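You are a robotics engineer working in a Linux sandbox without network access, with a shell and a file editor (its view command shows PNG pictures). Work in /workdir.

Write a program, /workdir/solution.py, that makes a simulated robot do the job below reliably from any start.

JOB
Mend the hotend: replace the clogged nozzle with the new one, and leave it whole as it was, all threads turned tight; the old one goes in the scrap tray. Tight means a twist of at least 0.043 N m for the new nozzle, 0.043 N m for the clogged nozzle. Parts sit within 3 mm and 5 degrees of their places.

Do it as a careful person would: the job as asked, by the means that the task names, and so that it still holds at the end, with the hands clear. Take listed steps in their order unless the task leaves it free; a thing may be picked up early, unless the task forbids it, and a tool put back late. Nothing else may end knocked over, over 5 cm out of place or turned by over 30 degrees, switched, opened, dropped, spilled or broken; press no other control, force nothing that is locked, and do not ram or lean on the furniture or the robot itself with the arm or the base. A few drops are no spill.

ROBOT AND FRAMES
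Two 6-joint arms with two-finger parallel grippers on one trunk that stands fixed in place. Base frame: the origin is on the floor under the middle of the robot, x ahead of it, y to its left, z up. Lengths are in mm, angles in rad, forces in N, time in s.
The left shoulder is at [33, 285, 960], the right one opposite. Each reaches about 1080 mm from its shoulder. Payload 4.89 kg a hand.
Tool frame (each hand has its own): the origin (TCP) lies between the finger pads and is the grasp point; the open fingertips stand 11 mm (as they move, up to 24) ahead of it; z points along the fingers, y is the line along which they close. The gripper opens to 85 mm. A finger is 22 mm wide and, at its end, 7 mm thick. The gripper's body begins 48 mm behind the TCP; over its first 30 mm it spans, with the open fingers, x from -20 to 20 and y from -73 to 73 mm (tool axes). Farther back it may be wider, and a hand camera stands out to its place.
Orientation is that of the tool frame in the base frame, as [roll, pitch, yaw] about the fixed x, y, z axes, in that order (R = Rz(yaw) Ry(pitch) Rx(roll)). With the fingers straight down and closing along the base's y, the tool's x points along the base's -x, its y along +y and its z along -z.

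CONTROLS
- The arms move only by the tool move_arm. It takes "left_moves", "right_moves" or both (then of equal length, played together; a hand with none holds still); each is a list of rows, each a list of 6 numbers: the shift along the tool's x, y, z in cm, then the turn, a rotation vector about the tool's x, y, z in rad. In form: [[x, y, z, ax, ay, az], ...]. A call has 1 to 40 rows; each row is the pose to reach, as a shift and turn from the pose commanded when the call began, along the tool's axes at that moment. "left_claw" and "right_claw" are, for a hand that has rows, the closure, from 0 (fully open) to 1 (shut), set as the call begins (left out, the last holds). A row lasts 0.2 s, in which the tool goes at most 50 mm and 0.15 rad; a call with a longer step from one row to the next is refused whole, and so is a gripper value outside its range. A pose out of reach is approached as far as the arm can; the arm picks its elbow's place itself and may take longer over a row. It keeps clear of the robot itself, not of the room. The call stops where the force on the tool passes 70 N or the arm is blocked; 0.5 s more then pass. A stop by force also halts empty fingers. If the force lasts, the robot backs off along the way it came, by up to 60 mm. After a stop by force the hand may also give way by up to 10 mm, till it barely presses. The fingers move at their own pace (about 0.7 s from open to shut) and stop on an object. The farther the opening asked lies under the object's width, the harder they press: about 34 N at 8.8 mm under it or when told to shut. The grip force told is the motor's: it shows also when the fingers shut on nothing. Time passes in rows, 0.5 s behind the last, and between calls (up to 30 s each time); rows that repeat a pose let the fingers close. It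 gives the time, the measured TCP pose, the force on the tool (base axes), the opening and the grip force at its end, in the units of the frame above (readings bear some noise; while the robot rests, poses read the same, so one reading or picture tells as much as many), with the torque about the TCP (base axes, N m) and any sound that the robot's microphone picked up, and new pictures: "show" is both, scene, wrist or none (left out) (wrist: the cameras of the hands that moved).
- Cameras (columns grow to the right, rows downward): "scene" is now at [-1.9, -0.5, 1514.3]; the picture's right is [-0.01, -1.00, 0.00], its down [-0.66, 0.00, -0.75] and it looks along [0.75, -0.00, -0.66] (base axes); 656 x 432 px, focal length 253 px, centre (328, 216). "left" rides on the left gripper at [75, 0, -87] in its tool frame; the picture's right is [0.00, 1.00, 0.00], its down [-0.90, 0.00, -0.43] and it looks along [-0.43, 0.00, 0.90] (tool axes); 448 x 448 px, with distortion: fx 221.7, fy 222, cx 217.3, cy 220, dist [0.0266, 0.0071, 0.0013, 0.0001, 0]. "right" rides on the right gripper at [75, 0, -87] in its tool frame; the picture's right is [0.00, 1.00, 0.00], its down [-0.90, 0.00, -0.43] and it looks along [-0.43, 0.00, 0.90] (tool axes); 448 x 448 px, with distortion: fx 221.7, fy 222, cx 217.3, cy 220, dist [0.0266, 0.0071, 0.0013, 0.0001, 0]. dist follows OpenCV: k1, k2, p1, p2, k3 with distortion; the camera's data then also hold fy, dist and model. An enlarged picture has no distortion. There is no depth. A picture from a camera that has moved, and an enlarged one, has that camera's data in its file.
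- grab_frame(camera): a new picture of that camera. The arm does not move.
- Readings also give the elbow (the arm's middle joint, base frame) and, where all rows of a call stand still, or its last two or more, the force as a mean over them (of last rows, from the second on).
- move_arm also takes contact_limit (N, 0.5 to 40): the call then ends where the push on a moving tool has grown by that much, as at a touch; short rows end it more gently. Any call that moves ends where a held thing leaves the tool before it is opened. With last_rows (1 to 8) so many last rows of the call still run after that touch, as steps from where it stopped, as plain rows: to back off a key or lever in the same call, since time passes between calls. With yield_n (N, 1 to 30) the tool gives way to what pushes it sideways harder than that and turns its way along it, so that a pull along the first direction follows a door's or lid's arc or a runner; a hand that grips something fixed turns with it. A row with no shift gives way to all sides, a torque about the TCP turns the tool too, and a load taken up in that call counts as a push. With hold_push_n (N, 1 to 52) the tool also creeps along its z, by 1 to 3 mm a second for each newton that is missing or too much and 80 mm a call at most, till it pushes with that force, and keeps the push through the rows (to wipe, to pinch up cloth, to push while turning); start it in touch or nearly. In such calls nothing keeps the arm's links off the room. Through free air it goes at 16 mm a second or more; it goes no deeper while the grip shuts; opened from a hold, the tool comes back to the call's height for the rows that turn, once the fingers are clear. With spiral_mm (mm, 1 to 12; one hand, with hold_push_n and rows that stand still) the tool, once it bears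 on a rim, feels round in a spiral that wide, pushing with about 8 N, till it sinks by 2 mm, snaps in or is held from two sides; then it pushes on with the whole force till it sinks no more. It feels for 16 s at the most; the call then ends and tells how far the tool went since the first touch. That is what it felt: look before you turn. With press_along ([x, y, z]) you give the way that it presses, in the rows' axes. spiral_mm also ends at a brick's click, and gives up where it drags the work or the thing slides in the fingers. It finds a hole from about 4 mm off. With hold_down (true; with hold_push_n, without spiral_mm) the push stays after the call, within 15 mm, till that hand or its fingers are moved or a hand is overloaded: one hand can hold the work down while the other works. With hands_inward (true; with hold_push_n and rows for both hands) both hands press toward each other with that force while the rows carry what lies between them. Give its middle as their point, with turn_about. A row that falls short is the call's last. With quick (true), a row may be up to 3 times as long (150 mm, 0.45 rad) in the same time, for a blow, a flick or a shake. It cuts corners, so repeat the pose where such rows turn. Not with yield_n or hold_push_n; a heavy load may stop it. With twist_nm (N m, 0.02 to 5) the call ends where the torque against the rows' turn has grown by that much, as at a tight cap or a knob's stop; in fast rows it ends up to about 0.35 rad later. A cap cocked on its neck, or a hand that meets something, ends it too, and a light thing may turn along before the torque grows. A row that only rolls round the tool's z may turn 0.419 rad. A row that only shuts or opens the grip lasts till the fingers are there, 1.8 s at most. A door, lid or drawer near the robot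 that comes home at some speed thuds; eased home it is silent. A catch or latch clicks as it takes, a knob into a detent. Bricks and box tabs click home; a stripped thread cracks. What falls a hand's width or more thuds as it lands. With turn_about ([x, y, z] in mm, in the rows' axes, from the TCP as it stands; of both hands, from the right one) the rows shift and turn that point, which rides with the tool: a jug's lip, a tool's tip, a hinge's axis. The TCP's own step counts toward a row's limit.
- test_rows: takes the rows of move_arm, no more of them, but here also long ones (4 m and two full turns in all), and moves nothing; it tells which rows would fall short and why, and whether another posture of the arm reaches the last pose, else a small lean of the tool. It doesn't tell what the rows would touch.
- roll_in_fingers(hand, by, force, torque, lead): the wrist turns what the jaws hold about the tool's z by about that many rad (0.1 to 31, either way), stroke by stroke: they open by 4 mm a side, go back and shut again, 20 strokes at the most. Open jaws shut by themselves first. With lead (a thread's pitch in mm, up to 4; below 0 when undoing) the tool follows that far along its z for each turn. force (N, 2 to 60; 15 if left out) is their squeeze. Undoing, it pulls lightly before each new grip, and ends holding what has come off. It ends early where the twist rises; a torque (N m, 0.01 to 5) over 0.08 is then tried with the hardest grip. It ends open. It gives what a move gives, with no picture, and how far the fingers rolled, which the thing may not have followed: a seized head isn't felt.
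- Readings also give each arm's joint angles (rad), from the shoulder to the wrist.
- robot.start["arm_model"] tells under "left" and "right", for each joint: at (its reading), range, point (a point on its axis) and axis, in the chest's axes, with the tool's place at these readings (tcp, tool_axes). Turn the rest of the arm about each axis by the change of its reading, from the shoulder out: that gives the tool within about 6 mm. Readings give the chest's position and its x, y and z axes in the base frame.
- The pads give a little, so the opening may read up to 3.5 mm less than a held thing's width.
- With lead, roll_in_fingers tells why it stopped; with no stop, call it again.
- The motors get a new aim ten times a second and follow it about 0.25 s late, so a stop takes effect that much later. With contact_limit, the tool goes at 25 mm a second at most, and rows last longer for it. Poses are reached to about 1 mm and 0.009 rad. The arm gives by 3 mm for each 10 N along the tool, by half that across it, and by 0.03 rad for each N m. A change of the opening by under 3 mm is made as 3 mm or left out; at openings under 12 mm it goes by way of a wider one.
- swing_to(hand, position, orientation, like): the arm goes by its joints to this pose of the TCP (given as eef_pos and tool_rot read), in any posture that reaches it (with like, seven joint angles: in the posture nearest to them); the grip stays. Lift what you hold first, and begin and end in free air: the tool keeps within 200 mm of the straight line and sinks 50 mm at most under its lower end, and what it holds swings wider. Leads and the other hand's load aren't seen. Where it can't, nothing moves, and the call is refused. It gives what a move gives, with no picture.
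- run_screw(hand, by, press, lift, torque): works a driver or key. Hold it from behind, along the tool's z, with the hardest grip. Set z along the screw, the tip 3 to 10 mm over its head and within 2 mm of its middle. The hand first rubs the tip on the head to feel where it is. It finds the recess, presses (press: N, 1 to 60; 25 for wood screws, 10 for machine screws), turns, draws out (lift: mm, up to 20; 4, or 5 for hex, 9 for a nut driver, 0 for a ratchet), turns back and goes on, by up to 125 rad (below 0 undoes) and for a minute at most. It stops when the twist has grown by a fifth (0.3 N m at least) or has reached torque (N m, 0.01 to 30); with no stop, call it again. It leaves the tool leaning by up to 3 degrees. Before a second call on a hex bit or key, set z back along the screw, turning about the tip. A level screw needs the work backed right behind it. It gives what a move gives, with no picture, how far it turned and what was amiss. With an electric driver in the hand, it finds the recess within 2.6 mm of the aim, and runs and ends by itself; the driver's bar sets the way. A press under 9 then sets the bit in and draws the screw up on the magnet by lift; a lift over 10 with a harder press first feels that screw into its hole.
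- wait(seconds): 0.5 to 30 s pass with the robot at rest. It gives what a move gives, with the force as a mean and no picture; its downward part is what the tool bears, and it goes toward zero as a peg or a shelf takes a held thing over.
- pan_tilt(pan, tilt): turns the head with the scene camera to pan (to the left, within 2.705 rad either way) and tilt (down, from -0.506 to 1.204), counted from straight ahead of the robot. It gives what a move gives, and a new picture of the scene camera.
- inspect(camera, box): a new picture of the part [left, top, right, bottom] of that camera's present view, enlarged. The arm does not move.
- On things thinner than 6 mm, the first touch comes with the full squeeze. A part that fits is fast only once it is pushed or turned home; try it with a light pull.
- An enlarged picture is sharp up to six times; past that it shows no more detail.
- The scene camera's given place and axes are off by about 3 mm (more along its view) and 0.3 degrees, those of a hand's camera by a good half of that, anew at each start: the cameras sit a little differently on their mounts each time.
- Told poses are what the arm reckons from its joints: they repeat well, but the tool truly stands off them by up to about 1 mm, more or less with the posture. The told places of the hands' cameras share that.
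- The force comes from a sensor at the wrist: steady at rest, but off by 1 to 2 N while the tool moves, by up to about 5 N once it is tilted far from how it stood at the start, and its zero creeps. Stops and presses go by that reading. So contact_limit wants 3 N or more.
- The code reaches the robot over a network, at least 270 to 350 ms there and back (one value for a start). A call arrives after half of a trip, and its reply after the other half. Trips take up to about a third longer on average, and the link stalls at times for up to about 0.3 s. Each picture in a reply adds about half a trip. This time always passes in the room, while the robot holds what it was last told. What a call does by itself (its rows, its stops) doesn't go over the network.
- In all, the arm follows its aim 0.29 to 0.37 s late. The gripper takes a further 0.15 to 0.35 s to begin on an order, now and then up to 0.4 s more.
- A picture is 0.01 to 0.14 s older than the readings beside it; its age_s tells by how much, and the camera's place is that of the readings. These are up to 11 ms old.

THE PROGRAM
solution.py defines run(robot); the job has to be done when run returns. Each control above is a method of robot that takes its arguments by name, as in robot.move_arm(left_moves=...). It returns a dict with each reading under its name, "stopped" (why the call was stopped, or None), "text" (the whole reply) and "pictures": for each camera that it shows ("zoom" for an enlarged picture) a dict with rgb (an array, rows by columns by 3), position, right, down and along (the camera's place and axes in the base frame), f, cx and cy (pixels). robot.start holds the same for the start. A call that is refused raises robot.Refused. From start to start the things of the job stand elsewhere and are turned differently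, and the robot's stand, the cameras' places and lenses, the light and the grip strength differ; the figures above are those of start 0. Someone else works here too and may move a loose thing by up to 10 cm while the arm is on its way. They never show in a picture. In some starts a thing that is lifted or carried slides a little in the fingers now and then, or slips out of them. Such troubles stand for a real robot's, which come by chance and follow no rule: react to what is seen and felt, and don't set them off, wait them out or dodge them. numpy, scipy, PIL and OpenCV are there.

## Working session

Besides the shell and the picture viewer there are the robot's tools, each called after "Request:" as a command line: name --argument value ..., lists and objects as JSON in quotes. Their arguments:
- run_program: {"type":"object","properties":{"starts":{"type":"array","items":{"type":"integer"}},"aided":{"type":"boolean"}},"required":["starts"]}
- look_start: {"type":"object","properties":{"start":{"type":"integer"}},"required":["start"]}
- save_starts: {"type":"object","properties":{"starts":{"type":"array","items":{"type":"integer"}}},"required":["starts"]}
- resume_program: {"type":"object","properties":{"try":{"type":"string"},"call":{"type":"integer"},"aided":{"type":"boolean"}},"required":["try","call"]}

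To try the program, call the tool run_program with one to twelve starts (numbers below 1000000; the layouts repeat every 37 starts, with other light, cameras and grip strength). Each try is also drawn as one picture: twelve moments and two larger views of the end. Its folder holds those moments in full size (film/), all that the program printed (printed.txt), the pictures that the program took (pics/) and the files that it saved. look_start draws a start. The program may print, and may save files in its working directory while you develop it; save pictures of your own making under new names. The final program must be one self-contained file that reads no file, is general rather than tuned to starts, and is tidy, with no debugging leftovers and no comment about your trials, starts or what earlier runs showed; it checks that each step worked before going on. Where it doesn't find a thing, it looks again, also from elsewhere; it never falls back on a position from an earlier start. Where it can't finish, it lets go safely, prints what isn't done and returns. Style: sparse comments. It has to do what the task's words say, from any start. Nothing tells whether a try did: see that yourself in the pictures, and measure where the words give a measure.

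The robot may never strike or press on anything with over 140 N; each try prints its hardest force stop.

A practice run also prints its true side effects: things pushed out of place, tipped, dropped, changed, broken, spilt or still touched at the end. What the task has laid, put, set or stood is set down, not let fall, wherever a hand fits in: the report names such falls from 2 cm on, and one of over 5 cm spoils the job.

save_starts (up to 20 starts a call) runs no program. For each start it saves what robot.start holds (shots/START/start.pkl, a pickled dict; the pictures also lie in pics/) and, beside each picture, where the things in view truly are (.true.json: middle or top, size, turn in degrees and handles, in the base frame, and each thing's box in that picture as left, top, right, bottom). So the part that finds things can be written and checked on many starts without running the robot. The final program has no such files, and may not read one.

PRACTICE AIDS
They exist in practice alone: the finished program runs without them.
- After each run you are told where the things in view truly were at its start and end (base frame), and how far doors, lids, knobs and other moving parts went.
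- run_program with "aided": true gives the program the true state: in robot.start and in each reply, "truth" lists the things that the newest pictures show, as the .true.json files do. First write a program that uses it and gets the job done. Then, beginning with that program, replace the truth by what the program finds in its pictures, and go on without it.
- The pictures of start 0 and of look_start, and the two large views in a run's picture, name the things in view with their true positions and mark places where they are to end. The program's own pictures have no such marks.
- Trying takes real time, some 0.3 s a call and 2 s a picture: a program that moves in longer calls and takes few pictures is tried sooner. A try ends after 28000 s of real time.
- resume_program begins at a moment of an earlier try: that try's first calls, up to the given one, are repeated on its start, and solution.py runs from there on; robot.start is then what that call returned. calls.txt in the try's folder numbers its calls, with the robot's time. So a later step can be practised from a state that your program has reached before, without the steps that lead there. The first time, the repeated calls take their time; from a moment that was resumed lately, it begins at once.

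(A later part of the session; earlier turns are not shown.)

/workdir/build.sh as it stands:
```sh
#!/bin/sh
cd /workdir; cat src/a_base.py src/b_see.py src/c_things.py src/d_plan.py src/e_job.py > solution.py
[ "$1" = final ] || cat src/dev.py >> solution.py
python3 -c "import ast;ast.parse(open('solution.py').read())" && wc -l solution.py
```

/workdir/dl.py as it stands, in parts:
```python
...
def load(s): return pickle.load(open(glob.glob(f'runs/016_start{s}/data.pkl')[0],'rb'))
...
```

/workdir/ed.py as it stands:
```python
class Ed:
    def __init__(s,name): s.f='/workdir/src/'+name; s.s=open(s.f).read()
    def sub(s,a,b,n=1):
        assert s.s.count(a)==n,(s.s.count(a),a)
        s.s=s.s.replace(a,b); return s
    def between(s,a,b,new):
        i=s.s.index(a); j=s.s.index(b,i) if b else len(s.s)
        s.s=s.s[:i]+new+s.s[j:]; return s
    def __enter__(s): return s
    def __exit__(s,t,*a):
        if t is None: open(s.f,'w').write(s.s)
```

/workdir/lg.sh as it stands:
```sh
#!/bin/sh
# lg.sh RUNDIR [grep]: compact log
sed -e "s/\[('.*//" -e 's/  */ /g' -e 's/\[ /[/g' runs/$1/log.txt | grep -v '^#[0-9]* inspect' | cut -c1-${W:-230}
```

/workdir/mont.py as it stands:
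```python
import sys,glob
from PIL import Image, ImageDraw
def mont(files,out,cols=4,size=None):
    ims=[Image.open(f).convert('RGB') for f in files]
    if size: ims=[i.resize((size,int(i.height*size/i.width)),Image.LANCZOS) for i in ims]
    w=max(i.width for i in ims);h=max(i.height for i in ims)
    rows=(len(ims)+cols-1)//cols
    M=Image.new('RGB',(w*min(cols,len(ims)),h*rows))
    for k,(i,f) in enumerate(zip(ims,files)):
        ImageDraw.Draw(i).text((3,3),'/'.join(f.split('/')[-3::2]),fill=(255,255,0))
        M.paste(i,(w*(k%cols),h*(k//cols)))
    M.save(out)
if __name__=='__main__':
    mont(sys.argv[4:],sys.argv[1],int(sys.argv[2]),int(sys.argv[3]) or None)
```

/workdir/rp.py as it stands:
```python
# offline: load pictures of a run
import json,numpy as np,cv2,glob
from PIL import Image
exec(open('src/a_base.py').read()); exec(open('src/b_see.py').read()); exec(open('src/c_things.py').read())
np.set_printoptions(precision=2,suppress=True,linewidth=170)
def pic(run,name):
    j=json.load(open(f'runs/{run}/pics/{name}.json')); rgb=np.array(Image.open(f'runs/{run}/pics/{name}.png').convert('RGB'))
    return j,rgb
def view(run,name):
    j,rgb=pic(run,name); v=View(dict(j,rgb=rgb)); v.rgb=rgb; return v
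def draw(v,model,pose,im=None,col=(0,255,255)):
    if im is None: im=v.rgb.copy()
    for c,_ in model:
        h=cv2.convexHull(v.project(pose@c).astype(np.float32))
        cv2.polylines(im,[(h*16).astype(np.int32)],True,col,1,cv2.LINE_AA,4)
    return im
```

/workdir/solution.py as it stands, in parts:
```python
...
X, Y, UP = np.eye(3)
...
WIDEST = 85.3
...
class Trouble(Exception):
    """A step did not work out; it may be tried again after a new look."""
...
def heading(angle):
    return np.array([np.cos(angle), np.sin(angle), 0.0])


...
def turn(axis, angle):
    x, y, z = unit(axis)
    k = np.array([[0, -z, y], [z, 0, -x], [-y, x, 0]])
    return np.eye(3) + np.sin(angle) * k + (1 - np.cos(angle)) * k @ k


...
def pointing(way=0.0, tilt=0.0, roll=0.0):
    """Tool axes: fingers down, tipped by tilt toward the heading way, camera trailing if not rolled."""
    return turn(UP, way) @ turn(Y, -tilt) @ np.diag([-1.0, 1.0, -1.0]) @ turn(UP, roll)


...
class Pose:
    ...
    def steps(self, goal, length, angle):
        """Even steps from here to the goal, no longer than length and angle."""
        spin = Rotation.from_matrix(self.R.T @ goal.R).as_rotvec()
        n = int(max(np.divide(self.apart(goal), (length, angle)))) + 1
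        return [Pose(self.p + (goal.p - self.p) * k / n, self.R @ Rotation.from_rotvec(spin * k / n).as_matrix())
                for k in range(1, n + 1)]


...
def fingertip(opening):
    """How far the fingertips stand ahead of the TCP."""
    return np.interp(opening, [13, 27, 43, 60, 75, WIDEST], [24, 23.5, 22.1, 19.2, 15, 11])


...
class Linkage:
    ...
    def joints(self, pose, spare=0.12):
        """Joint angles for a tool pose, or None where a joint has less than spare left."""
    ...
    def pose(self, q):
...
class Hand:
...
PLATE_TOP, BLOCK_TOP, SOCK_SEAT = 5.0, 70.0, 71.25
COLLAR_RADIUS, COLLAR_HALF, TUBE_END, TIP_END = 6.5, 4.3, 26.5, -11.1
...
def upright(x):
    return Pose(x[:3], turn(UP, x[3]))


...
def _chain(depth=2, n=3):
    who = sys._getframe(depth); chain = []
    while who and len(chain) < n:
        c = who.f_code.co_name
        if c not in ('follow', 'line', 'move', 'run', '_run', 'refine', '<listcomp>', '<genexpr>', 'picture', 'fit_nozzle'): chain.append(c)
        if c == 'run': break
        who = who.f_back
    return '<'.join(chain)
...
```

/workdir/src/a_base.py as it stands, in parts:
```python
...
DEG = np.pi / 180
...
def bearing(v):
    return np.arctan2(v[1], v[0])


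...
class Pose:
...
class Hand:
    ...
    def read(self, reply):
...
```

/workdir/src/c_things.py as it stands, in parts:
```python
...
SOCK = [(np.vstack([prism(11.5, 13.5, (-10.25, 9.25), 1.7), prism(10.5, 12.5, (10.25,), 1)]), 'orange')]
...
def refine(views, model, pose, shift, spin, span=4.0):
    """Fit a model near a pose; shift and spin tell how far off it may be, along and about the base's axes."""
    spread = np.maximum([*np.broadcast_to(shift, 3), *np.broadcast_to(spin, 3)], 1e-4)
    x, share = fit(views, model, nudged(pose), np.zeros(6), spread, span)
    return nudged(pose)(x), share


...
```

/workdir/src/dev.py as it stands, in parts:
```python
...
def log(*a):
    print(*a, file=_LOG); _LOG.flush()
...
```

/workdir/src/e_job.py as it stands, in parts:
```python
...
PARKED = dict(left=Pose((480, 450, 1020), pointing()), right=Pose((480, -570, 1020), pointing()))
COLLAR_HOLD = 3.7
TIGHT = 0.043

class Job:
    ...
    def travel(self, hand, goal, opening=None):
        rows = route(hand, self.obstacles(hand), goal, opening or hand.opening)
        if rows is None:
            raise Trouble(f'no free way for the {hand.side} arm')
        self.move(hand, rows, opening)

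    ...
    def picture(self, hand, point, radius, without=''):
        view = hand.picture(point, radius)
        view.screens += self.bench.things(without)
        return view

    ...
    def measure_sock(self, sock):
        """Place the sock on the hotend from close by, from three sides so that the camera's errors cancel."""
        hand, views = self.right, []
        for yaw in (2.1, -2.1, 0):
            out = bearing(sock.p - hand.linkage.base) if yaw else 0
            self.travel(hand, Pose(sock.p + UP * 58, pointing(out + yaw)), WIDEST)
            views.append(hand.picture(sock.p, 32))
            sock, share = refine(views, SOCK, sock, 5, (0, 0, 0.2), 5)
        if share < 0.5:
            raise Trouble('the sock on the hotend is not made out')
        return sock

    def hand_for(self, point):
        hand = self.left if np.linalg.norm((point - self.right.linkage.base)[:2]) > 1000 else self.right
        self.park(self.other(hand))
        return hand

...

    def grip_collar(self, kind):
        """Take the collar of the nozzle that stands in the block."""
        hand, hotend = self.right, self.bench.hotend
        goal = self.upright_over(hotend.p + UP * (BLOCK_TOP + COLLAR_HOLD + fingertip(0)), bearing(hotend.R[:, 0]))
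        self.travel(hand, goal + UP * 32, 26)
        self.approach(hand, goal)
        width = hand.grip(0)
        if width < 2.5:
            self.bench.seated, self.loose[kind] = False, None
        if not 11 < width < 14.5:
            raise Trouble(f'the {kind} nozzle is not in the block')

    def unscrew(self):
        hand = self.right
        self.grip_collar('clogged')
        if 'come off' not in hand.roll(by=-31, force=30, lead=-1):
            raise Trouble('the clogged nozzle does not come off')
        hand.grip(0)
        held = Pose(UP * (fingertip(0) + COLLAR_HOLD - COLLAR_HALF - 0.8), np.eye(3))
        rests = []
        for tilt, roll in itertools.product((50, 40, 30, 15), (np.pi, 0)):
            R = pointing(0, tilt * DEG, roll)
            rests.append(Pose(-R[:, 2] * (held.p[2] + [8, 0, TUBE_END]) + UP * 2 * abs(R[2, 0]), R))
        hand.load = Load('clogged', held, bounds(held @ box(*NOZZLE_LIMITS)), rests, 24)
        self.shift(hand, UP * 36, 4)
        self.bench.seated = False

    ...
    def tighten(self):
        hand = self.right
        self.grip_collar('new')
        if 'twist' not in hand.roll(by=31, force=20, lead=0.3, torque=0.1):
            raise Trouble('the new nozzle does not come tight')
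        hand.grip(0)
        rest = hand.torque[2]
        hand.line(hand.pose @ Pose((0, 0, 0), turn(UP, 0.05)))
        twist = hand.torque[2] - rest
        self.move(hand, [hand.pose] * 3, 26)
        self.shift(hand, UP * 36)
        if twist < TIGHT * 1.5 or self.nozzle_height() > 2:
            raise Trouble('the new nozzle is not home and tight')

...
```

View /tmp/m.png

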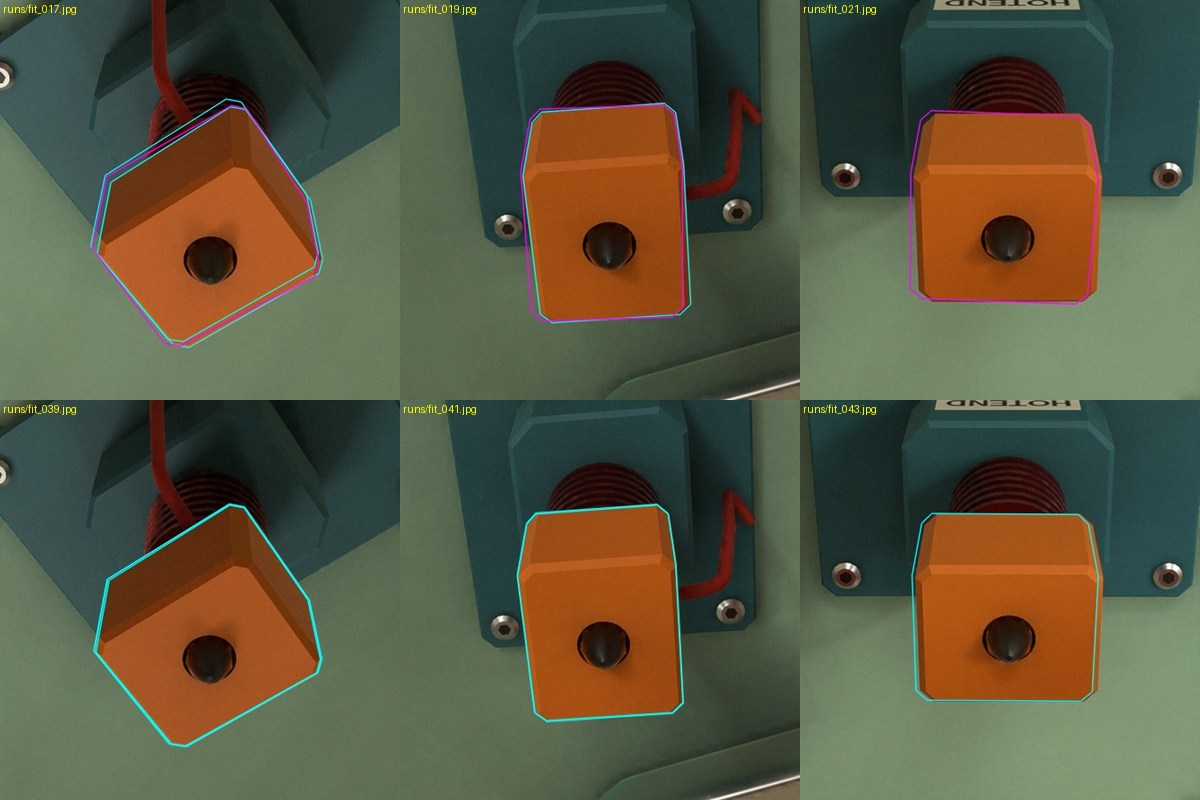

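```bash
cd /workdir; cat > /tmp/ms.py <<'E'
import re,os,sys
os.chdir('/workdir')
exec(open('rp.py').read())
from multiprocessing import Pool
def job(run):
    L=open(f'runs/{run}/log.txt').read().split('\n')
    zooms=sorted(os.path.basename(f)[:-4] for f in glob.glob(f'runs/{run}/pics/*_zoom.png'))
    ins=[l for l in L if re.match(r'#\d+ inspect',l)]
    if len(ins)!=len(zooms): return run,[]
    name={int(l.split()[0][1:]):z for l,z in zip(ins,zooms)}
    err=np.zeros(3); out=[]; side=None; last=None
    for l in L:
        m=re.match(r'#(\d+) inspect (\w+)',l)
        if m: side=m[2]
        if 'fit calibrate' in l and side=='right':
            # moved is in base axes
            n=int(re.search(r'\[(\d+),',l)[1]); j,_=pic(run,name[n])
            mv=np.array(re.search(r'moved \[([^\]]*)\]',l)[1].split(),float)
            Rc=np.column_stack([j[k] for k in('right','down','along')])
            err=err-Rc.T@mv
        m=re.match(r'\s+fit measure_sock\S* \[(\d+), (\d+), (\d+)\] \[([^\]]*)\]',l)
        if m:
            vs=[view(run,name[int(m[k])]) for k in (1,2,3)]
            for v in vs: v.place=v.place+v.place.R@err
            p=np.array(m[4].split(),float); true=np.array([773 if p[0]<800 else 823, round((p[1]+2)/50)*50-2, 811.25])
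            g=Pose(true+(1,1,1),np.eye(3))
            j,sj=refine(vs,SOCK,g,5,(0,0,.2),5)
            s=[refine([v],SOCK,g,5,(0,0,.2),5) for v in vs]
            a=np.mean([q.p for q,_ in s],0)
            s2=[refine([v],SOCK,Pose(a,np.eye(3)),(3,3,0),(0,0,.2),3) for v in vs]
            a2=np.mean([q.p for q,_ in s2],0)
            out.append((j.p-true,sj,a-true,min(k for _,k in s),np.mean([bearing(q.R[:,0]) for q,_ in s])/DEG,bearing(j.R[:,0])/DEG))
    return run,out
runs=sorted(os.path.basename(d) for d in glob.glob('runs/02[012]_*'))
with Pool(8) as P: res=P.map(job,runs)
J=[];A=[];dJ=[];dA=[]
for r,o in res:
    for j,sj,a,sa,ya,yj in o:
        J.append([*j,sj,yj]);A.append([*a,sa,ya])
    if len(o)>=2: dJ.append(o[-1][0]-o[-2][0]); dA.append(o[-1][2]-o[-2][2])
for n,v in (('joint',J),('avg',A),('djoint',dJ),('davg',dA)):
    v=np.array(v); print(n,len(v),'mean',v.mean(0),'std',v.std(0),'min',v.min(0),'max',v.max(0))
E
nproc; time python3 /tmp/ms.py
```

```text
2
joint 52 mean [-0.16 -0.09  0.1   0.87  0.03] std [0.48 0.47 0.86 0.13 0.93] min [-1.24 -0.9  -1.99  0.5  -2.47] max [0.63 1.2  1.58 1.   2.72]
avg 52 mean [-0.28  0.06  0.06  0.99  0.01] std [0.45 0.45 0.59 0.01 0.3 ] min [-1.33 -0.84 -1.19  0.97 -0.89] max [0.51 1.22 1.59 1.   1.08]
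djoint 23 mean [-0.01 -0.02 -0.08] std [0.1  0.11 0.17] min [-0.17 -0.25 -0.38] max [0.24 0.21 0.19]
davg 23 mean [-0.02  0.01 -0.  ] std [0.08 0.1  0.08] min [-0.18 -0.2  -0.16] max [0.18 0.2  0.13]
real	0m4.493s
user	0m7.330s
sys	0m1.212s
```

```bash
cd /workdir; python3 - <<'E'
from ed import Ed
with Ed('e_job.py') as e:
    e.between("        hand, views = self.right, []\n        for yaw in (2.1","    def hand_for",
'''        hand, seen = self.right, []
        for yaw in (2.1, -2.1, 0):
            out = bearing(sock.p - hand.linkage.base) if yaw else 0
            self.travel(hand, Pose(sock.p + UP * 58, pointing(out + yaw)), WIDEST)
            sock, share = refine([hand.picture(sock.p, 32)], SOCK, sock, 5, (0, 0, 0.2), 5)
            if share < 0.6:
                raise Trouble('the sock on the hotend is not made out')
            seen.append([*sock.p, bearing(sock.R[:, 0])])
        return upright(np.mean(seen, axis=0))

''')
    e.sub("COLLAR_HOLD = 3.7\n","")
    e.sub('''    def grip_collar(self, kind):
        """Take the collar of the nozzle that stands in the block."""''','''    def grip_collar(self, kind, height):
        """Take the collar of the nozzle that stands in the block, the fingertips that high over the block."""''')
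    e.sub("(BLOCK_TOP + COLLAR_HOLD + fingertip(0))","(BLOCK_TOP + height + fingertip(0))")
    e.sub("self.grip_collar('clogged')","self.grip_collar('clogged', 2.7)")
    e.sub("self.grip_collar('new')","self.grip_collar('new', 3.7)")
    e.sub("held = Pose(UP * (fingertip(0) + COLLAR_HOLD - COLLAR_HALF - 0.8), np.eye(3))","held = Pose(UP * (fingertip(0) - 2), np.eye(3))")
E
cat > src/faults.py <<'E'
# ---- fault injection (practice only)
_FAULTS = ['carry<put_sock_aside', 'spot_tray<lay_in_tray', 'travel<insert', 'travel<push_sock_on']
_follow = Hand.follow
def _ff(self, poses, opening=None, **o):
    who = _chain(2, 6)
    for key in _FAULTS:
        if key in who and self.load and len(poses) > 4:
            _FAULTS.remove(key)
            rng = np.random.default_rng(int(abs(self.robot.start['right_eef_pos'][0] * 10)) + len(_FAULTS))
            k = int(len(poses) * rng.uniform(0.1, 0.9)) + 1
            _follow(self, poses[:k])
            if self.load.name == 'sock' and 'aside' in key:
                goal = Pose(self.pose.p + UP * 30, turn(heading(bearing(self.pose.p - self.linkage.base) + np.pi / 2), -rng.uniform(0.6, 0.9)) @ self.pose.R)
                if self.linkage.joints(goal) is not None: _follow(self, self.pose.steps(goal, 20, 0.1))
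            log('!! FAULT', key, self.pose.p)
            w = self.opening
            _follow(self, [self.pose] * 4, w + 20); _follow(self, [self.pose] * 3, 21 if self.load.name == 'sock' else 0)
            return 'the held thing left the tool'
    return _follow(self, poses, opening, **o)
Hand.follow = _ff
E
./build.sh; cat src/faults.py >> solution.py
```

```text
1502 solution.py
```

Request:
run_program --starts '[18,19,22,23]' --aided true

```text
start 18: the program ran to its end; ended at 690 s after 230 calls; force stops 0; side effects: nz old was dropped, not set down; picture: runs/023_start18/film.png
truly, at the start (base frame, mm): new nozzle middle [877.0, 9.0, 746.0], turned -95.0 degrees; silicone sock middle [823.0, -152.0, 811.0], turned -90.0 degrees; scrap top [908.0, -330.0, 744.0], turned -77.0 degrees; bearing pack middle [783.0, -402.0, 748.0], turned -6.0 degrees; brown mailer left front ear middle [704.0, -574.0, 741.0], turned to -0.0 degrees (shut 90.0, open 0.0); brown mailer left inner wall middle [784.0, -500.0, 741.0], turned to 0.0 degrees (shut 90.0, open 0.0)
truly, at the end (base frame, mm): new nozzle middle [778.0, -168.0, 759.0], turned -94.0 degrees; silicone sock middle [724.0, -269.0, 752.0], turned 60.0 degrees; clogged nozzle middle [907.0, -307.0, 751.0], turned 15.0 degrees; scrap top [908.0, -330.0, 744.0], turned -77.0 degrees; brown mailer left front ear middle [704.0, -574.0, 741.0], turned to -0.0 degrees (shut 90.0, open 0.0); brown mailer front wall middle [703.0, -682.0, 741.0], turned to 0.0 degrees (shut 90.0, open 0.0); brown mailer left outer wall middle [784.0, -564.0, 741.0], turned to -0.0 degrees (shut 90.0, open 0.0); brown mailer left wall top middle [784.0, -532.0, 741.0], turned to 0.0 degrees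 (shut 90.0, open 0.0); brown mailer left inner wall middle [784.0, -500.0, 741.0], turned to 0.0 degrees (shut 90.0, open 0.0); brown mailer right front ear middle [704.0, -790.0, 741.0], turned to -0.0 degrees (shut 90.0, open 0.0); brown mailer middle [784.0, -682.0, 741.0], turned -90.0 degrees; bearing pack middle [783.0, -402.0, 748.0], turned -6.0 degrees
truly, parts that move: brown mailer left front ear turns from 90 (shut) to 0 (open) degrees: -0 at the start, -0 to -0 on the way, -0 at the end; brown mailer left inner wall turns from 90 (shut) to 0 (open) degrees: 0 at the start, 0 to 0 on the way, 0 at the end; brown mailer front wall turns from 90 (shut) to 0 (open) degrees: 0 at the start, 0 to 0 on the way, 0 at the end; brown mailer left outer wall turns from 90 (shut) to 0 (open) degrees: -0 at the start, -0 to -0 on the way, -0 at the end; brown mailer left wall top turns from 90 (shut) to 0 (open) degrees: 0 at the start, 0 to 0 on the way, 0 at the end; brown mailer right front ear turns from 90 (shut) to 0 (open) degrees: -0 at the start, -0 to -0 on the way, -0 at the end; brown mailer left back ear turns from 90 (shut) to 0 (open) degrees: 0 at the start, 0 to 0 on the way, 0 at the end; brown mailer left lid wing turns from 90 (shut) to 0 (open) degrees: 0 at the start, 0 to 0 on the way, 0 at the end
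take_sock_off: the right arm stopped: 
remove_clogged: the right arm stopped: 
fit_new: the right arm stopped: 
fit_new: the new nozzle is not to be found
fit_new: the new nozzle is not to be found
fit_new: there is no place to look from
fit_new: the new nozzle is not to be found
fit_new: there is no place to look from
Not done: screw the new nozzle in tight; put the sock back on

start 19: the program ran to its end; ended at 862 s after 236 calls; force stops 0; side effects: nz old was dropped, not set down; picture: runs/023_start19/film.png
truly, at the start (base frame, mm): new nozzle middle [840.0, 36.0, 746.0], turned -156.0 degrees; silicone sock middle [773.0, -152.0, 811.0], turned -90.0 degrees; scrap top [839.0, -300.0, 744.0], turned -108.0 degrees; bearing pack middle [733.0, -402.0, 748.0], turned -6.0 degrees; brown mailer left front ear middle [654.0, -574.0, 741.0], turned to -0.0 degrees (shut 90.0, open 0.0); brown mailer left inner wall middle [734.0, -500.0, 741.0], turned to 0.0 degrees (shut 90.0, open 0.0); brown mailer left wall top middle [734.0, -532.0, 741.0], turned to 0.0 degrees (shut 90.0, open 0.0); brown mailer left outer wall middle [734.0, -564.0, 741.0], turned to -0.0 degrees (shut 90.0, open 0.0)
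truly, at the end (base frame, mm): new nozzle middle [773.0, -152.0, 807.0], turned -142.0 degrees; silicone sock middle [999.0, -128.0, 753.0], turned 175.0 degrees; scrap top [839.0, -300.0, 744.0], turned -108.0 degrees; brown mailer left front ear middle [654.0, -574.0, 741.0], turned to -0.0 degrees (shut 90.0, open 0.0); brown mailer front wall middle [653.0, -682.0, 741.0], turned to 0.0 degrees (shut 90.0, open 0.0); brown mailer left outer wall middle [734.0, -564.0, 741.0], turned to -0.0 degrees (shut 90.0, open 0.0); brown mailer left wall top middle [734.0, -532.0, 741.0], turned to 0.0 degrees (shut 90.0, open 0.0); brown mailer left inner wall middle [734.0, -500.0, 741.0], turned to 0.0 degrees (shut 90.0, open 0.0); brown mailer middle [734.0, -682.0, 741.0], turned -90.0 degrees; brown mailer right front ear middle [654.0, -790.0, 741.0], turned to -0.0 degrees (shut 90.0, open 0.0); bearing pack middle [733.0, -402.0, 748.0], turned -6.0 degrees; brown mailer left back ear middle [814.0, -574.0, 741.0], turned to 0.0 degrees (shut 90.0, open 0.0); brown mailer right outer wall middle [734.0, -800.0, 741.0], turned to -0.0 degrees (shut 90.0, open 0.0)
truly, parts that move: brown mailer left front ear turns from 90 (shut) to 0 (open) degrees: -0 at the start, -0 to -0 on the way, -0 at the end; brown mailer left inner wall turns from 90 (shut) to 0 (open) degrees: 0 at the start, 0 to 0 on the way, 0 at the end; brown mailer left wall top turns from 90 (shut) to 0 (open) degrees: 0 at the start, 0 to 0 on the way, 0 at the end; brown mailer left outer wall turns from 90 (shut) to 0 (open) degrees: -0 at the start, -0 to -0 on the way, -0 at the end; brown mailer front wall turns from 90 (shut) to 0 (open) degrees: 0 at the start, 0 to 0 on the way, 0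 at the end; brown mailer right front ear turns from 90 (shut) to 0 (open) degrees: -0 at the start, -0 to -0 on the way, -0 at the end; brown mailer left back ear turns from 90 (shut) to 0 (open) degrees: 0 at the start, 0 to 0 on the way, 0 at the end; brown mailer right outer wall turns from 90 (shut) to 0 (open) degrees: -0 at the start, -0 to -0 on the way, -0 at the end
take_sock_off: the right arm stopped: 
take_sock_off: there is no place to look from
remove_clogged: the right arm stopped: 
fit_new: the right arm stopped: 
fit_new: the new nozzle is not home and tight
put_sock_on: the right arm stopped: 
put_sock_on: there is no place to look from
put_sock_on: there is no place to look from
put_sock_on: there is no place to look from
put_sock_on: there is no place to look from
put_sock_on: there is no place to look from
Not done: put the sock back on

start 22: the program ran to its end; ended at 398 s after 160 calls; force stops 0; side effects: nz sock on the floor; picture: runs/023_start22/film.png
truly, at the start (base frame, mm): new nozzle middle [737.0, -126.0, 746.0], turned -9.0 degrees; silicone sock middle [823.0, -152.0, 811.0], turned -90.0 degrees; scrap top [902.0, -237.0, 744.0], turned 60.0 degrees; bearing pack middle [783.0, -402.0, 748.0], turned -6.0 degrees; brown mailer left inner wall middle [784.0, -500.0, 741.0], turned to 0.0 degrees (shut 90.0, open 0.0); brown mailer left front ear middle [704.0, -574.0, 741.0], turned to -0.0 degrees (shut 90.0, open 0.0); brown mailer left wall top middle [784.0, -532.0, 741.0], turned to 0.0 degrees (shut 90.0, open 0.0)
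truly, at the end (base frame, mm): new nozzle middle [737.0, -126.0, 746.0], turned -9.0 degrees; silicone sock middle [331.0, -204.0, 11.0], turned 32.0 degrees; clogged nozzle middle [823.0, -152.0, 807.0], turned -90.0 degrees; scrap top [902.0, -237.0, 744.0], turned 60.0 degrees; brown mailer left front ear middle [704.0, -574.0, 741.0], turned to -0.0 degrees (shut 90.0, open 0.0); brown mailer front wall middle [703.0, -682.0, 741.0], turned to 0.0 degrees (shut 90.0, open 0.0); brown mailer left outer wall middle [784.0, -564.0, 741.0], turned to -0.0 degrees (shut 90.0, open 0.0); brown mailer left wall top middle [784.0, -532.0, 741.0], turned to 0.0 degrees (shut 90.0, open 0.0); brown mailer left inner wall middle [784.0, -500.0, 741.0], turned to 0.0 degrees (shut 90.0, open 0.0); brown mailer right front ear middle [704.0, -790.0, 741.0], turned to -0.0 degrees (shut 90.0, open 0.0); brown mailer middle [784.0, -682.0, 741.0], turned -90.0 degrees; bearing pack middle [783.0, -402.0, 748.0], turned -6.0 degrees
truly, parts that move: brown mailer left inner wall turns from 90 (shut) to 0 (open) degrees: 0 at the start, 0 to 0 on the way, 0 at the end; brown mailer left front ear turns from 90 (shut) to 0 (open) degrees: -0 at the start, -0 to -0 on the way, -0 at the end; brown mailer left wall top turns from 90 (shut) to 0 (open) degrees: 0 at the start, 0 to 0 on the way, 0 at the end; brown mailer front wall turns from 90 (shut) to 0 (open) degrees: 0 at the start, 0 to 0 on the way, 0 at the end; brown mailer left outer wall turns from 90 (shut) to 0 (open) degrees: -0 at the start, -0 to -0 on the way, -0 at the end; brown mailer right front ear turns from 90 (shut) to 0 (open) degrees: -0 at the start, -0 to -0 on the way, -0 at the end; brown mailer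 left back ear turns from 90 (shut) to 0 (open) degrees: 0 at the start, 0 to 0 on the way, 0 at the end; brown mailer left lid wing turns from 90 (shut) to 0 (open) degrees: 0 at the start, 0 to 0 on the way, 0 at the end
take_sock_off: the right arm stopped: 
take_sock_off: the sock is not to be found
take_sock_off: there is no place to look from
take_sock_off: the sock is not to be found
take_sock_off: the sock is not to be found
take_sock_off: the sock is not to be found
Not done: take the sock off; unscrew the clogged nozzle and lay it in the scrap tray; screw the new nozzle in tight; put the sock back on

start 23: the program ran to its end; ended at 439 s after 125 calls; force stops 0; side effects: nz new on the floor; picture: runs/023_start23/film.png
truly, at the start (base frame, mm): new nozzle middle [682.0, 16.0, 746.0], turned -65.0 degrees; silicone sock middle [823.0, -52.0, 811.0], turned -90.0 degrees; clogged nozzle middle [823.0, -52.0, 807.0], turned -90.0 degrees; scrap top [937.0, -241.0, 744.0], turned -65.0 degrees; brown mailer left front ear middle [704.0, -474.0, 741.0], turned to -0.0 degrees (shut 90.0, open 0.0); brown mailer left inner wall middle [784.0, -400.0, 741.0], turned to 0.0 degrees (shut 90.0, open 0.0); brown mailer left wall top middle [784.0, -432.0, 741.0], turned to 0.0 degrees (shut 90.0, open 0.0); bearing pack middle [783.0, -302.0, 748.0], turned -6.0 degrees; brown mailer left outer wall middle [784.0, -464.0, 741.0], turned to -0.0 degrees (shut 90.0, open 0.0); brown mailer front wall middle [703.0, -582.0, 741.0], turned to 0.0 degrees (shut 90.0, open 0.0); brown mailer left back ear middle [864.0, -474.0, 741.0], turned to 0.0 degrees (shut 90.0, open 0.0); brown mailer middle [784.0, -582.0, 741.0], turned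 -90.0 degrees; brown mailer back wall middle [866.0, -582.0, 741.0], turned to -0.0 degrees (shut 90.0, open 0.0); brown mailer left lid wing middle [946.0, -484.0, 741.0], turned to 0.0 degrees (shut 90.0, open 0.0); brown mailer right front ear middle [704.0, -690.0, 741.0], turned to -0.0 degrees (shut 90.0, open 0.0); scrap tray middle [937.0, -241.0, 751.0], turned -65.0 degrees
truly, at the end (base frame, mm): new nozzle middle [512.0, 71.0, 6.0], turned -136.0 degrees; silicone sock middle [723.0, -166.0, 752.0], turned 60.0 degrees; clogged nozzle middle [942.0, -250.0, 750.0], turned 27.0 degrees; scrap top [937.0, -241.0, 744.0], turned -65.0 degrees; brown mailer front wall middle [703.0, -582.0, 741.0], turned to 0.0 degrees (shut 90.0, open 0.0); brown mailer left front ear middle [704.0, -474.0, 741.0], turned to -0.0 degrees (shut 90.0, open 0.0); brown mailer right front ear middle [704.0, -690.0, 741.0], turned to -0.0 degrees (shut 90.0, open 0.0); brown mailer middle [784.0, -582.0, 741.0], turned -90.0 degrees; brown mailer left outer wall middle [784.0, -464.0, 741.0], turned to -0.0 degrees (shut 90.0, open 0.0); brown mailer right outer wall middle [784.0, -700.0, 741.0], turned to -0.0 degrees (shut 90.0, open 0.0); brown mailer left wall top middle [784.0, -432.0, 741.0], turned to 0.0 degrees (shut 90.0, open 0.0); brown mailer right wall top middle [784.0, -732.0, 741.0], turned to 0.0 degrees (shut 90.0, open 0.0); brown mailer left inner wall middle [784.0, -400.0, 741.0], turned to 0.0 degrees (shut 90.0, open 0.0)
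truly, parts that move: brown mailer left front ear turns from 90 (shut) to 0 (open) degrees: -0 at the start, -0 to -0 on the way, -0 at the end; brown mailer left inner wall turns from 90 (shut) to 0 (open) degrees: 0 at the start, 0 to 0 on the way, 0 at the end; brown mailer left wall top turns from 90 (shut) to 0 (open) degrees: 0 at the start, 0 to 0 on the way, 0 at the end; brown mailer left outer wall turns from 90 (shut) to 0 (open) degrees: -0 at the start, -0 to -0 on the way, -0 at the end; brown mailer front wall turns from 90 (shut) to 0 (open) degrees: 0 at the start, 0 to 0 on the way, 0 at the end; brown mailer left back ear turns from 90 (shut) to 0 (open) degrees: 0 at the start, 0 to 0 on the way, 0 at the end; brown mailer back wall turns from 90 (shut) to 0 (open) degrees: -0 at the start, -0 to -0 on the way, -0 at the end; brown mailer left lid wing turns from 90 (shut) to 0 (open) degrees: 0 at the start, 0 to 0 on the way, 0 at the end
take_sock_off: the right arm stopped: 
remove_clogged: the right arm stopped: 
fit_new: the right arm stopped: 
fit_new: there is no place to look from
fit_new: there is no place to look from
fit_new: there is no place to look from
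fit_new: there is no place to look from
fit_new: there is no place to look from
Not done: screw the new nozzle in tight; put the sock back on
```

```bash
cd /workdir; for s in 18 19 22 23; do echo == $s; W=200 ./lg.sh 023_start$s | grep -E -B1 "FAULT|TROUBLE" | grep -v '^--' | grep -v "^ fit"| cut -c1-150 | head -36; done; python3 mont.py /tmp/m.png 2 700 runs/023_start18/pics/005_scene.png runs/023_start18/pics/$(ls runs/023_start18/pics | grep scene.png | tail -1) runs/023_start19/pics/$(ls runs/023_start19/pics | grep scene.png | tail -1) runs/023_start18/pics/$(ls runs/023_start18/pics | grep zoom.png | tail -1)
```

```text
== 18
#29 65 R _ff<carry<put_sock_aside [725.1 -223. 867.6] F [0.7 -0.4 0.1] tz 0.06 o 27.3 30.7 
!! FAULT carry<put_sock_aside [725.1 -223. 867.6]
#31 69 R _ff<carry<put_sock_aside [725.1 -222.9 867.5] F [-0.1 -0.7 0.3] tz 0.06 o 21.1 0.0 
!! TROUBLE ('the right arm stopped: ',) carry<put_sock_aside<take_sock_off<attempt
#72 308 R _ff<face<spot_tray [900.5 -290.1 925.5] F [-0.8 1.6 0.2] tz -0.03 o 12.8 39.7 
!! FAULT spot_tray<lay_in_tray [900.5 -290.1 925.5]
#74 312 R _ff<face<spot_tray [900.5 -290.2 925.4] F [-0.5 1.4 0.2] tz -0.03 o 0.0 28.2 
!! TROUBLE ('the right arm stopped: ',) face<spot_tray<lay_in_tray<remove_clogged
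#105 394 R _ff<travel<insert [762.1 -177.5 876.5] F [0.3 -0.5 0. ] tz 0.06 o 12.8 40.1 
!! FAULT travel<insert [762.1 -177.5 876.5]
#107 398 R _ff<travel<insert [762. -177.5 876.3] F [0.6 -0.8 0.2] tz 0.09 o 0.0 32.3 
!! TROUBLE ('the right arm stopped: ',) travel<insert<fit_new<attempt
#127 446 R _ff<face<sightings [850.9 -237.6 927.2] F [0. 1.4 0.3] tz -0.05 o 0.0 32.3 
!! TROUBLE ('the new nozzle is not to be found',) spot_nozzle<fetch_new<insert<fit_new
#156 517 R _ff<face<sightings [849.5 -237.2 927.9] F [-0.5 1.4 0.4] tz -0.04 o 0.0 32.5 
!! TROUBLE ('the new nozzle is not to be found',) spot_nozzle<fetch_new<insert<fit_new
#177 564 R _ff<face<sightings [850. -237.4 926.8] F [-0.5 1.7 0. ] tz -0.05 o 0.0 32.6 
!! TROUBLE ('there is no place to look from',) face<spot_nozzle<fetch_new<insert
#206 635 R _ff<face<sightings [849.5 -237.4 927. ] F [-0.1 1.7 0.7] tz -0.07 o 0.0 32.4 
!! TROUBLE ('the new nozzle is not to be found',) spot_nozzle<fetch_new<insert<fit_new
#227 682 R _ff<face<sightings [849. -237.5 927.6] F [0. 1.8 0.5] tz -0.08 o 0.0 32.8 
!! TROUBLE ('there is no place to look from',) face<spot_nozzle<fetch_new<insert
== 19
#29 68 R _ff<carry<put_sock_aside [625.7 -270.3 839.5] F [0. -3.2 -0.9] tz 0.31 o 26.9 17.2 
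!! FAULT carry<put_sock_aside [625.7 -270.3 839.5]
#31 72 R _ff<carry<put_sock_aside [625.9 -270.2 839.5] F [-0.1 -3.4 -0.5] tz 0.33 o 21.6 0.0 
!! TROUBLE ('the right arm stopped: ',) carry<put_sock_aside<take_sock_off<attempt
!! TROUBLE ('there is no place to look from',) face<spot_sock<lift_sock<take_sock_off
#76 318 R _ff<face<spot_tray [824. -247.4 917.8] F [-1.4 -2.4 0.6] tz 0.17 o 12.9 28.8 
!! FAULT spot_tray<lay_in_tray [824. -247.4 917.8]
#78 323 R _ff<face<spot_tray [823.2 -247.1 917.4] F [-1.7 -1.5 1. ] tz 0.14 o 0.0 22.9 
!! TROUBLE ('the right arm stopped: ',) face<spot_tray<lay_in_tray<remove_clogged
#107 392 R _ff<travel<insert [598.5 -168. 806.7] F [-1.8 -3.4 0.1] tz 0.37 o 12.9 28.6 
!! FAULT travel<insert [598.5 -168. 806.7]
#109 397 R _ff<travel<insert [598.5 -167.9 806.8] F [-1.9 -3.3 0.2] tz 0.36 o 0.0 23.2 
!! TROUBLE ('the right arm stopped: ',) travel<insert<fit_new<attempt
#140 585 R _ff<shift<tighten [772.6 -151.9 870.1] F [0.1 -0.8 -0.3] tz -0.04 o 25.5 0.1 
!! TROUBLE ('the new nozzle is not home and tight',) tighten<fit_new<attempt
#200 768 R _ff<travel<push_sock_on [772.8 -152.2 869. ] F [0.3 -0.2 0.3] tz 0.0 o 22.1 3.3 
!! FAULT travel<push_sock_on [772.8 -152.2 869. ]
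#202 772 R _ff<travel<push_sock_on [772.7 -152.2 868.7] F [0.1 -0.4 0.5] tz 0.0 o 20.7 0.0 
!! TROUBLE ('the right arm stopped: ',) travel<push_sock_on<put_sock_on<attempt
!! TROUBLE ('there is no place to look from',) face<spot_sock<lift_sock<put_sock_on
!! TROUBLE ('there is no place to look from',) face<spot_sock<lift_sock<put_sock_on
!! TROUBLE ('there is no place to look from',) face<spot_sock<lift_sock<put_sock_on
!! TROUBLE ('there is no place to look from',) face<spot_sock<lift_sock<put_sock_on
!! TROUBLE ('there is no place to look from',) face<spot_sock<lift_sock<put_sock_on
== 22
#29 67 R _ff<carry<put_sock_aside [722.9 -268.7 829.8] F [-1.3 0.7 -0.4] tz -0.08 o 26.9 25.6 
!! FAULT carry<put_sock_aside [722.9 -268.7 829.8]
#31 71 R _ff<carry<put_sock_aside [722.9 -268.7 829.8] F [-1.7 0.7 -0.4] tz -0.09 o 21.1 0.2 
!! TROUBLE ('the right arm stopped: ',) carry<put_sock_aside<take_sock_off<attempt
#55 132 R _ff<face<sightings [848.2 -236.2 927.1] F [0. 1.3 -1.5] tz -0.06 o 21.1 0.2 
!! TROUBLE ('the sock is not to be found',) spot_sock<lift_sock<take_sock_off<attempt
#78 194 R _ff<face<spot_sock [746.1 -374.1 858. ] F [-1. 1.7 -1.3] tz 0.0 o 21.1 0.1 
!! TROUBLE ('there is no place to look from',) face<spot_sock<lift_sock<take_sock_off
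#101 250 R _ff<face<sightings [848.8 -235.7 926.8] F [-0.5 0.2 -1.2] tz 0.0 o 21.1 0.0 
!! TROUBLE ('the sock is not to be found',) spot_sock<lift_sock<take_sock_off<attempt
#134 333 R _ff<face<spot_sock [762.1 -377.3 859.8] F [-0.4 1.2 -1.4] tz -0.03 o 21.1 0.2 
!! TROUBLE ('the sock is not to be found',) spot_sock<lift_sock<take_sock_off<attempt
#157 388 R _ff<face<sightings [848. -235.6 926.1] F [-1.6 0.3 -1.2] tz 0.05 o 21.1 0.1 
!! TROUBLE ('the sock is not to be found',) spot_sock<lift_sock<take_sock_off<attempt
== 23
#29 65 R _ff<carry<put_sock_aside [723.3 -167.8 901.1] F [0.9 0. 1.2] tz 0.01 o 26.9 38.6 
!! FAULT carry<put_sock_aside [723.3 -167.8 901.1]
#31 69 R _ff<carry<put_sock_aside [723.3 -167.8 901.1] F [1. 0. 1.5] tz 0.0 o 21.3 0.1 
!! TROUBLE ('the right arm stopped: ',) carry<put_sock_aside<take_sock_off<attempt
#60 274 R _ff<face<spot_tray [883.6 -128.5 900.1] F [0.2 -0.4 0. ] tz -0.01 o 12.9 40.0 
!! FAULT spot_tray<lay_in_tray [883.6 -128.5 900.1]
#62 278 R _ff<face<spot_tray [883.4 -128.4 899.9] F [0.3 -0.7 -0.1] tz 0.0 o 0.0 28.5 
!! TROUBLE ('the right arm stopped: ',) face<spot_tray<lay_in_tray<remove_clogged
#100 366 R _ff<travel<insert [799.9 -47.3 889.6] F [1. 0.6 0.4] tz -0.02 o 12.9 40.7 
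!! FAULT travel<insert [799.9 -47.3 889.6]
#102 371 R _ff<travel<insert [800. -47.9 889.4] F [1.3 0.9 -0.1] tz -0.04 o 0.0 29.3 ['heard: thud'] 
!! TROUBLE ('the right arm stopped: ',) travel<insert<fit_new<attempt
#103 wait recover<attempt 
!! TROUBLE ('there is no place to look from',) face<spot_nozzle<fetch_new<insert
!! TROUBLE ('there is no place to look from',) face<spot_nozzle<fetch_new<insert
#113 wait recover<attempt 
!! TROUBLE ('there is no place to look from',) face<spot_nozzle<fetch_new<insert
!! TROUBLE ('there is no place to look from',) face<spot_nozzle<fetch_new<insert
#123 wait recover<attempt 
!! TROUBLE ('there is no place to look from',) face<spot_nozzle<fetch_new<insert
```

View /tmp/m.png

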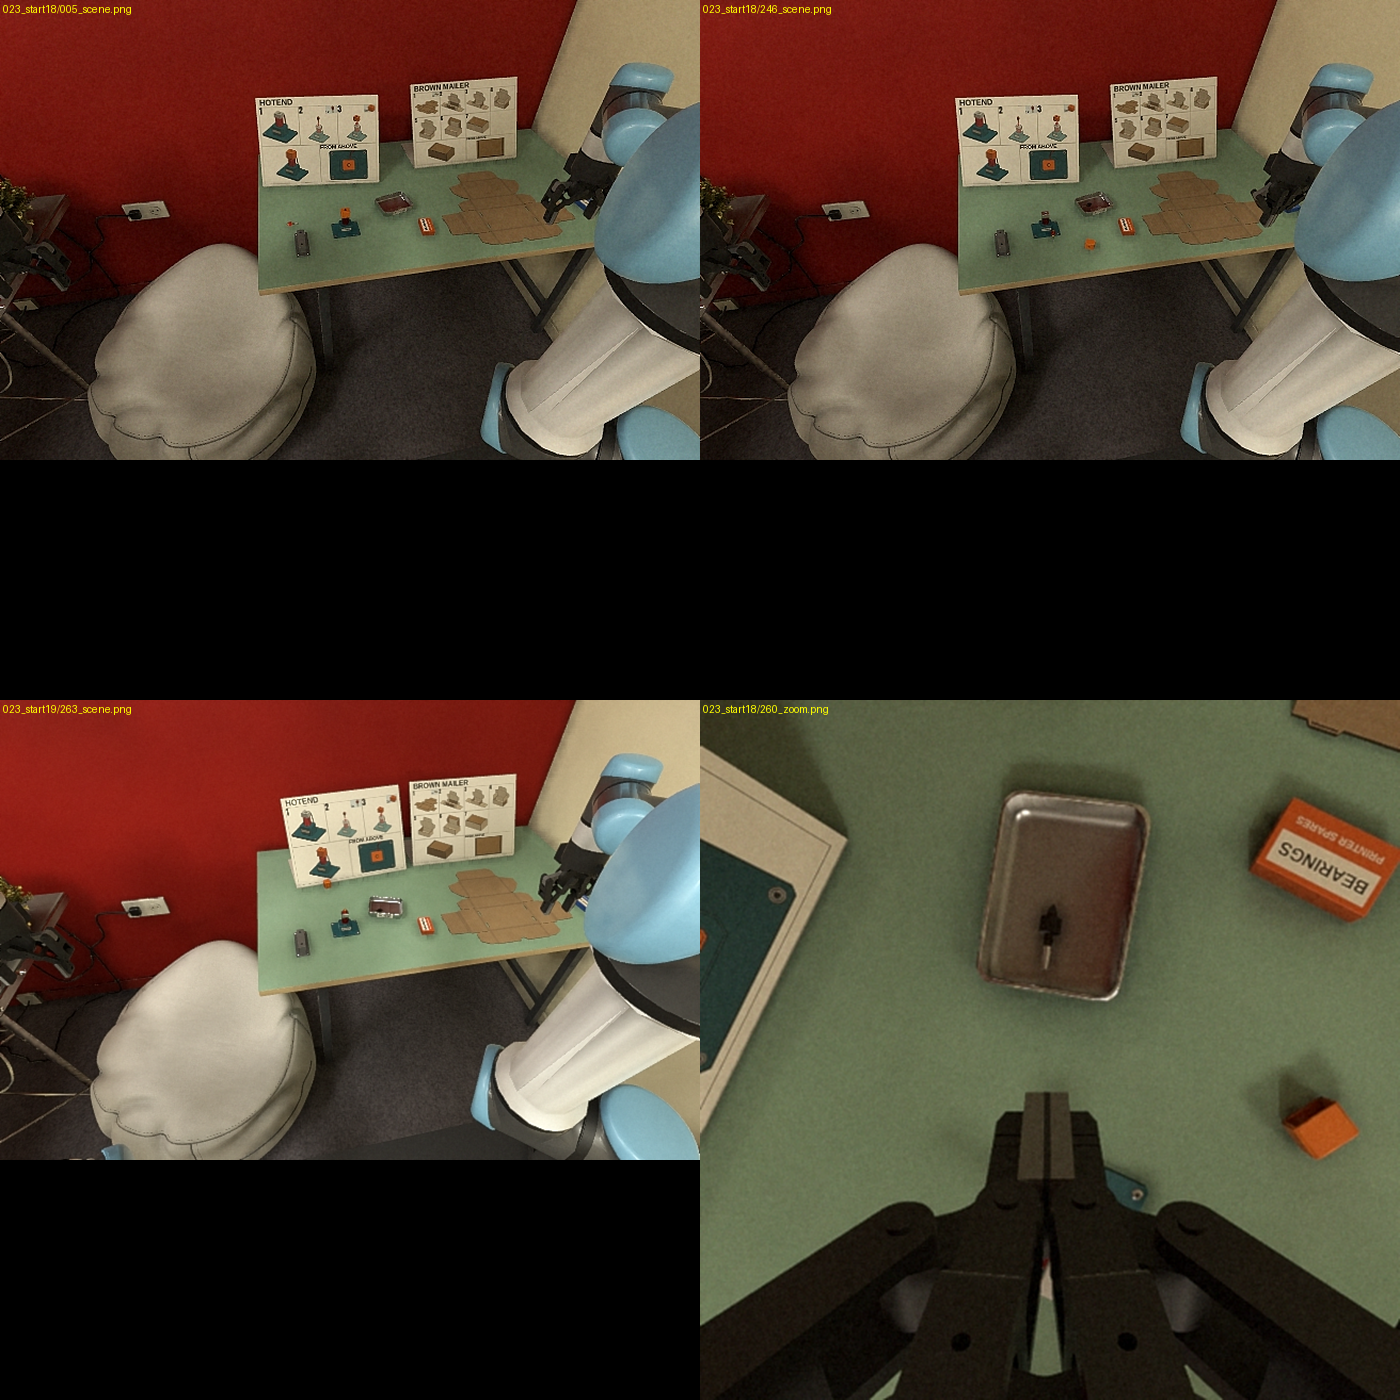

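```bash
cd /workdir; grep -h "fit lay_in_tray" runs/02[0-2]_*/log.txt | awk '{print $NF}' | sort -n | tr '\n' ' '; echo; grep -h "fit sight_nozzle" runs/02[1-2]_*/log.txt | awk '{print $NF}' | sort -n | head -12| tr '\n' ' '; echo; W=250 ./lg.sh 023_start19 | grep -E "tighten|nozzle_height" | sed 's/_ff<//' | head -24
```

```text
0.67 0.67 0.7 0.7 0.73 0.73 0.75 0.76 0.77 0.8 0.82 0.83 0.84 0.84 0.85 0.87 0.87 0.9 0.9 0.9 0.9 0.91 0.92 0.93 0.95 0.95 
0.64 0.67 0.71 0.71 0.72 0.74 0.74 0.75 0.76 0.77 0.78 0.78 
#135 524 R roll<tighten<fit_new [773.3 -151.5 835.1] F [-0.3 -0.6 0.2] tz -0.02 o 19.6 0.2 ['fingers rolled: 18.151', 'strokes: 7'] 
#136 577 R roll<tighten<fit_new [772.6 -151.7 834.3] F [-0.6 -1. 0.8] tz 0.01 o 19.6 0.1 ['fingers rolled: 6.65', 'strokes: 6', 'stopped: the twist at the wrist rose to the torque asked for'] 
#137 580 R grip<tighten [772.6 -151.7 834.3] F [-0.6 -0.9 0.2] tz 0.02 o 12.9 28.8 
#138 581 R tighten<fit_new [772.6 -151.7 834.3] F [-0.4 -0.2 0.6] tz 0.07 o 12.9 28.7 
#139 583 R tighten<fit_new [772.6 -151.7 834.3] F [-0.5 0. 0.4] tz -0.01 o 25.5 0.1 
#140 585 R shift<tighten [772.6 -151.9 870.1] F [0.1 -0.8 -0.3] tz -0.04 o 25.5 0.1 
!! TROUBLE ('the new nozzle is not home and tight',) tighten<fit_new<attempt
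#155 638 R roll<tighten<fit_new [771.8 -151.7 838. ] F [-0.3 -0.2 0.9] tz 0.0 o 19.6 0.0 ['fingers rolled: 0.105', 'strokes: 2', 'stopped: the twist at the wrist rose to the torque asked for'] 
#156 640 R grip<tighten [771.8 -151.7 838. ] F [-0.3 0.2 0.7] tz -0.01 o 12.9 28.8 
#157 641 R tighten<fit_new [771.8 -151.7 838. ] F [-0.3 -0.6 0.3] tz 0.12 o 12.9 29.0 
#158 643 R tighten<fit_new [771.8 -151.6 838. ] F [-0.6 -1. 0.1] tz 0.0 o 25.5 0.0 
#159 645 R shift<tighten [772. -151.8 873.8] F [-0.4 -0.1 0. ] tz -0.02 o 25.5 0.1 
#160 649 R face<nozzle_height [737.2 -180. 875.1] F [0.6 -2.4 -0.9] tz 0.17 o 25.5 0.2 
 fit nozzle_height<tighten [161] [772.7 -152.4 739.9] moved [0. 0.1 0.2] turn 0.0 share 0.68
 fit nozzle_height<tighten [161] [772.7 -152.4 815. ] moved [-0. 0. -1.1] turn 0.0 share 0.79
```

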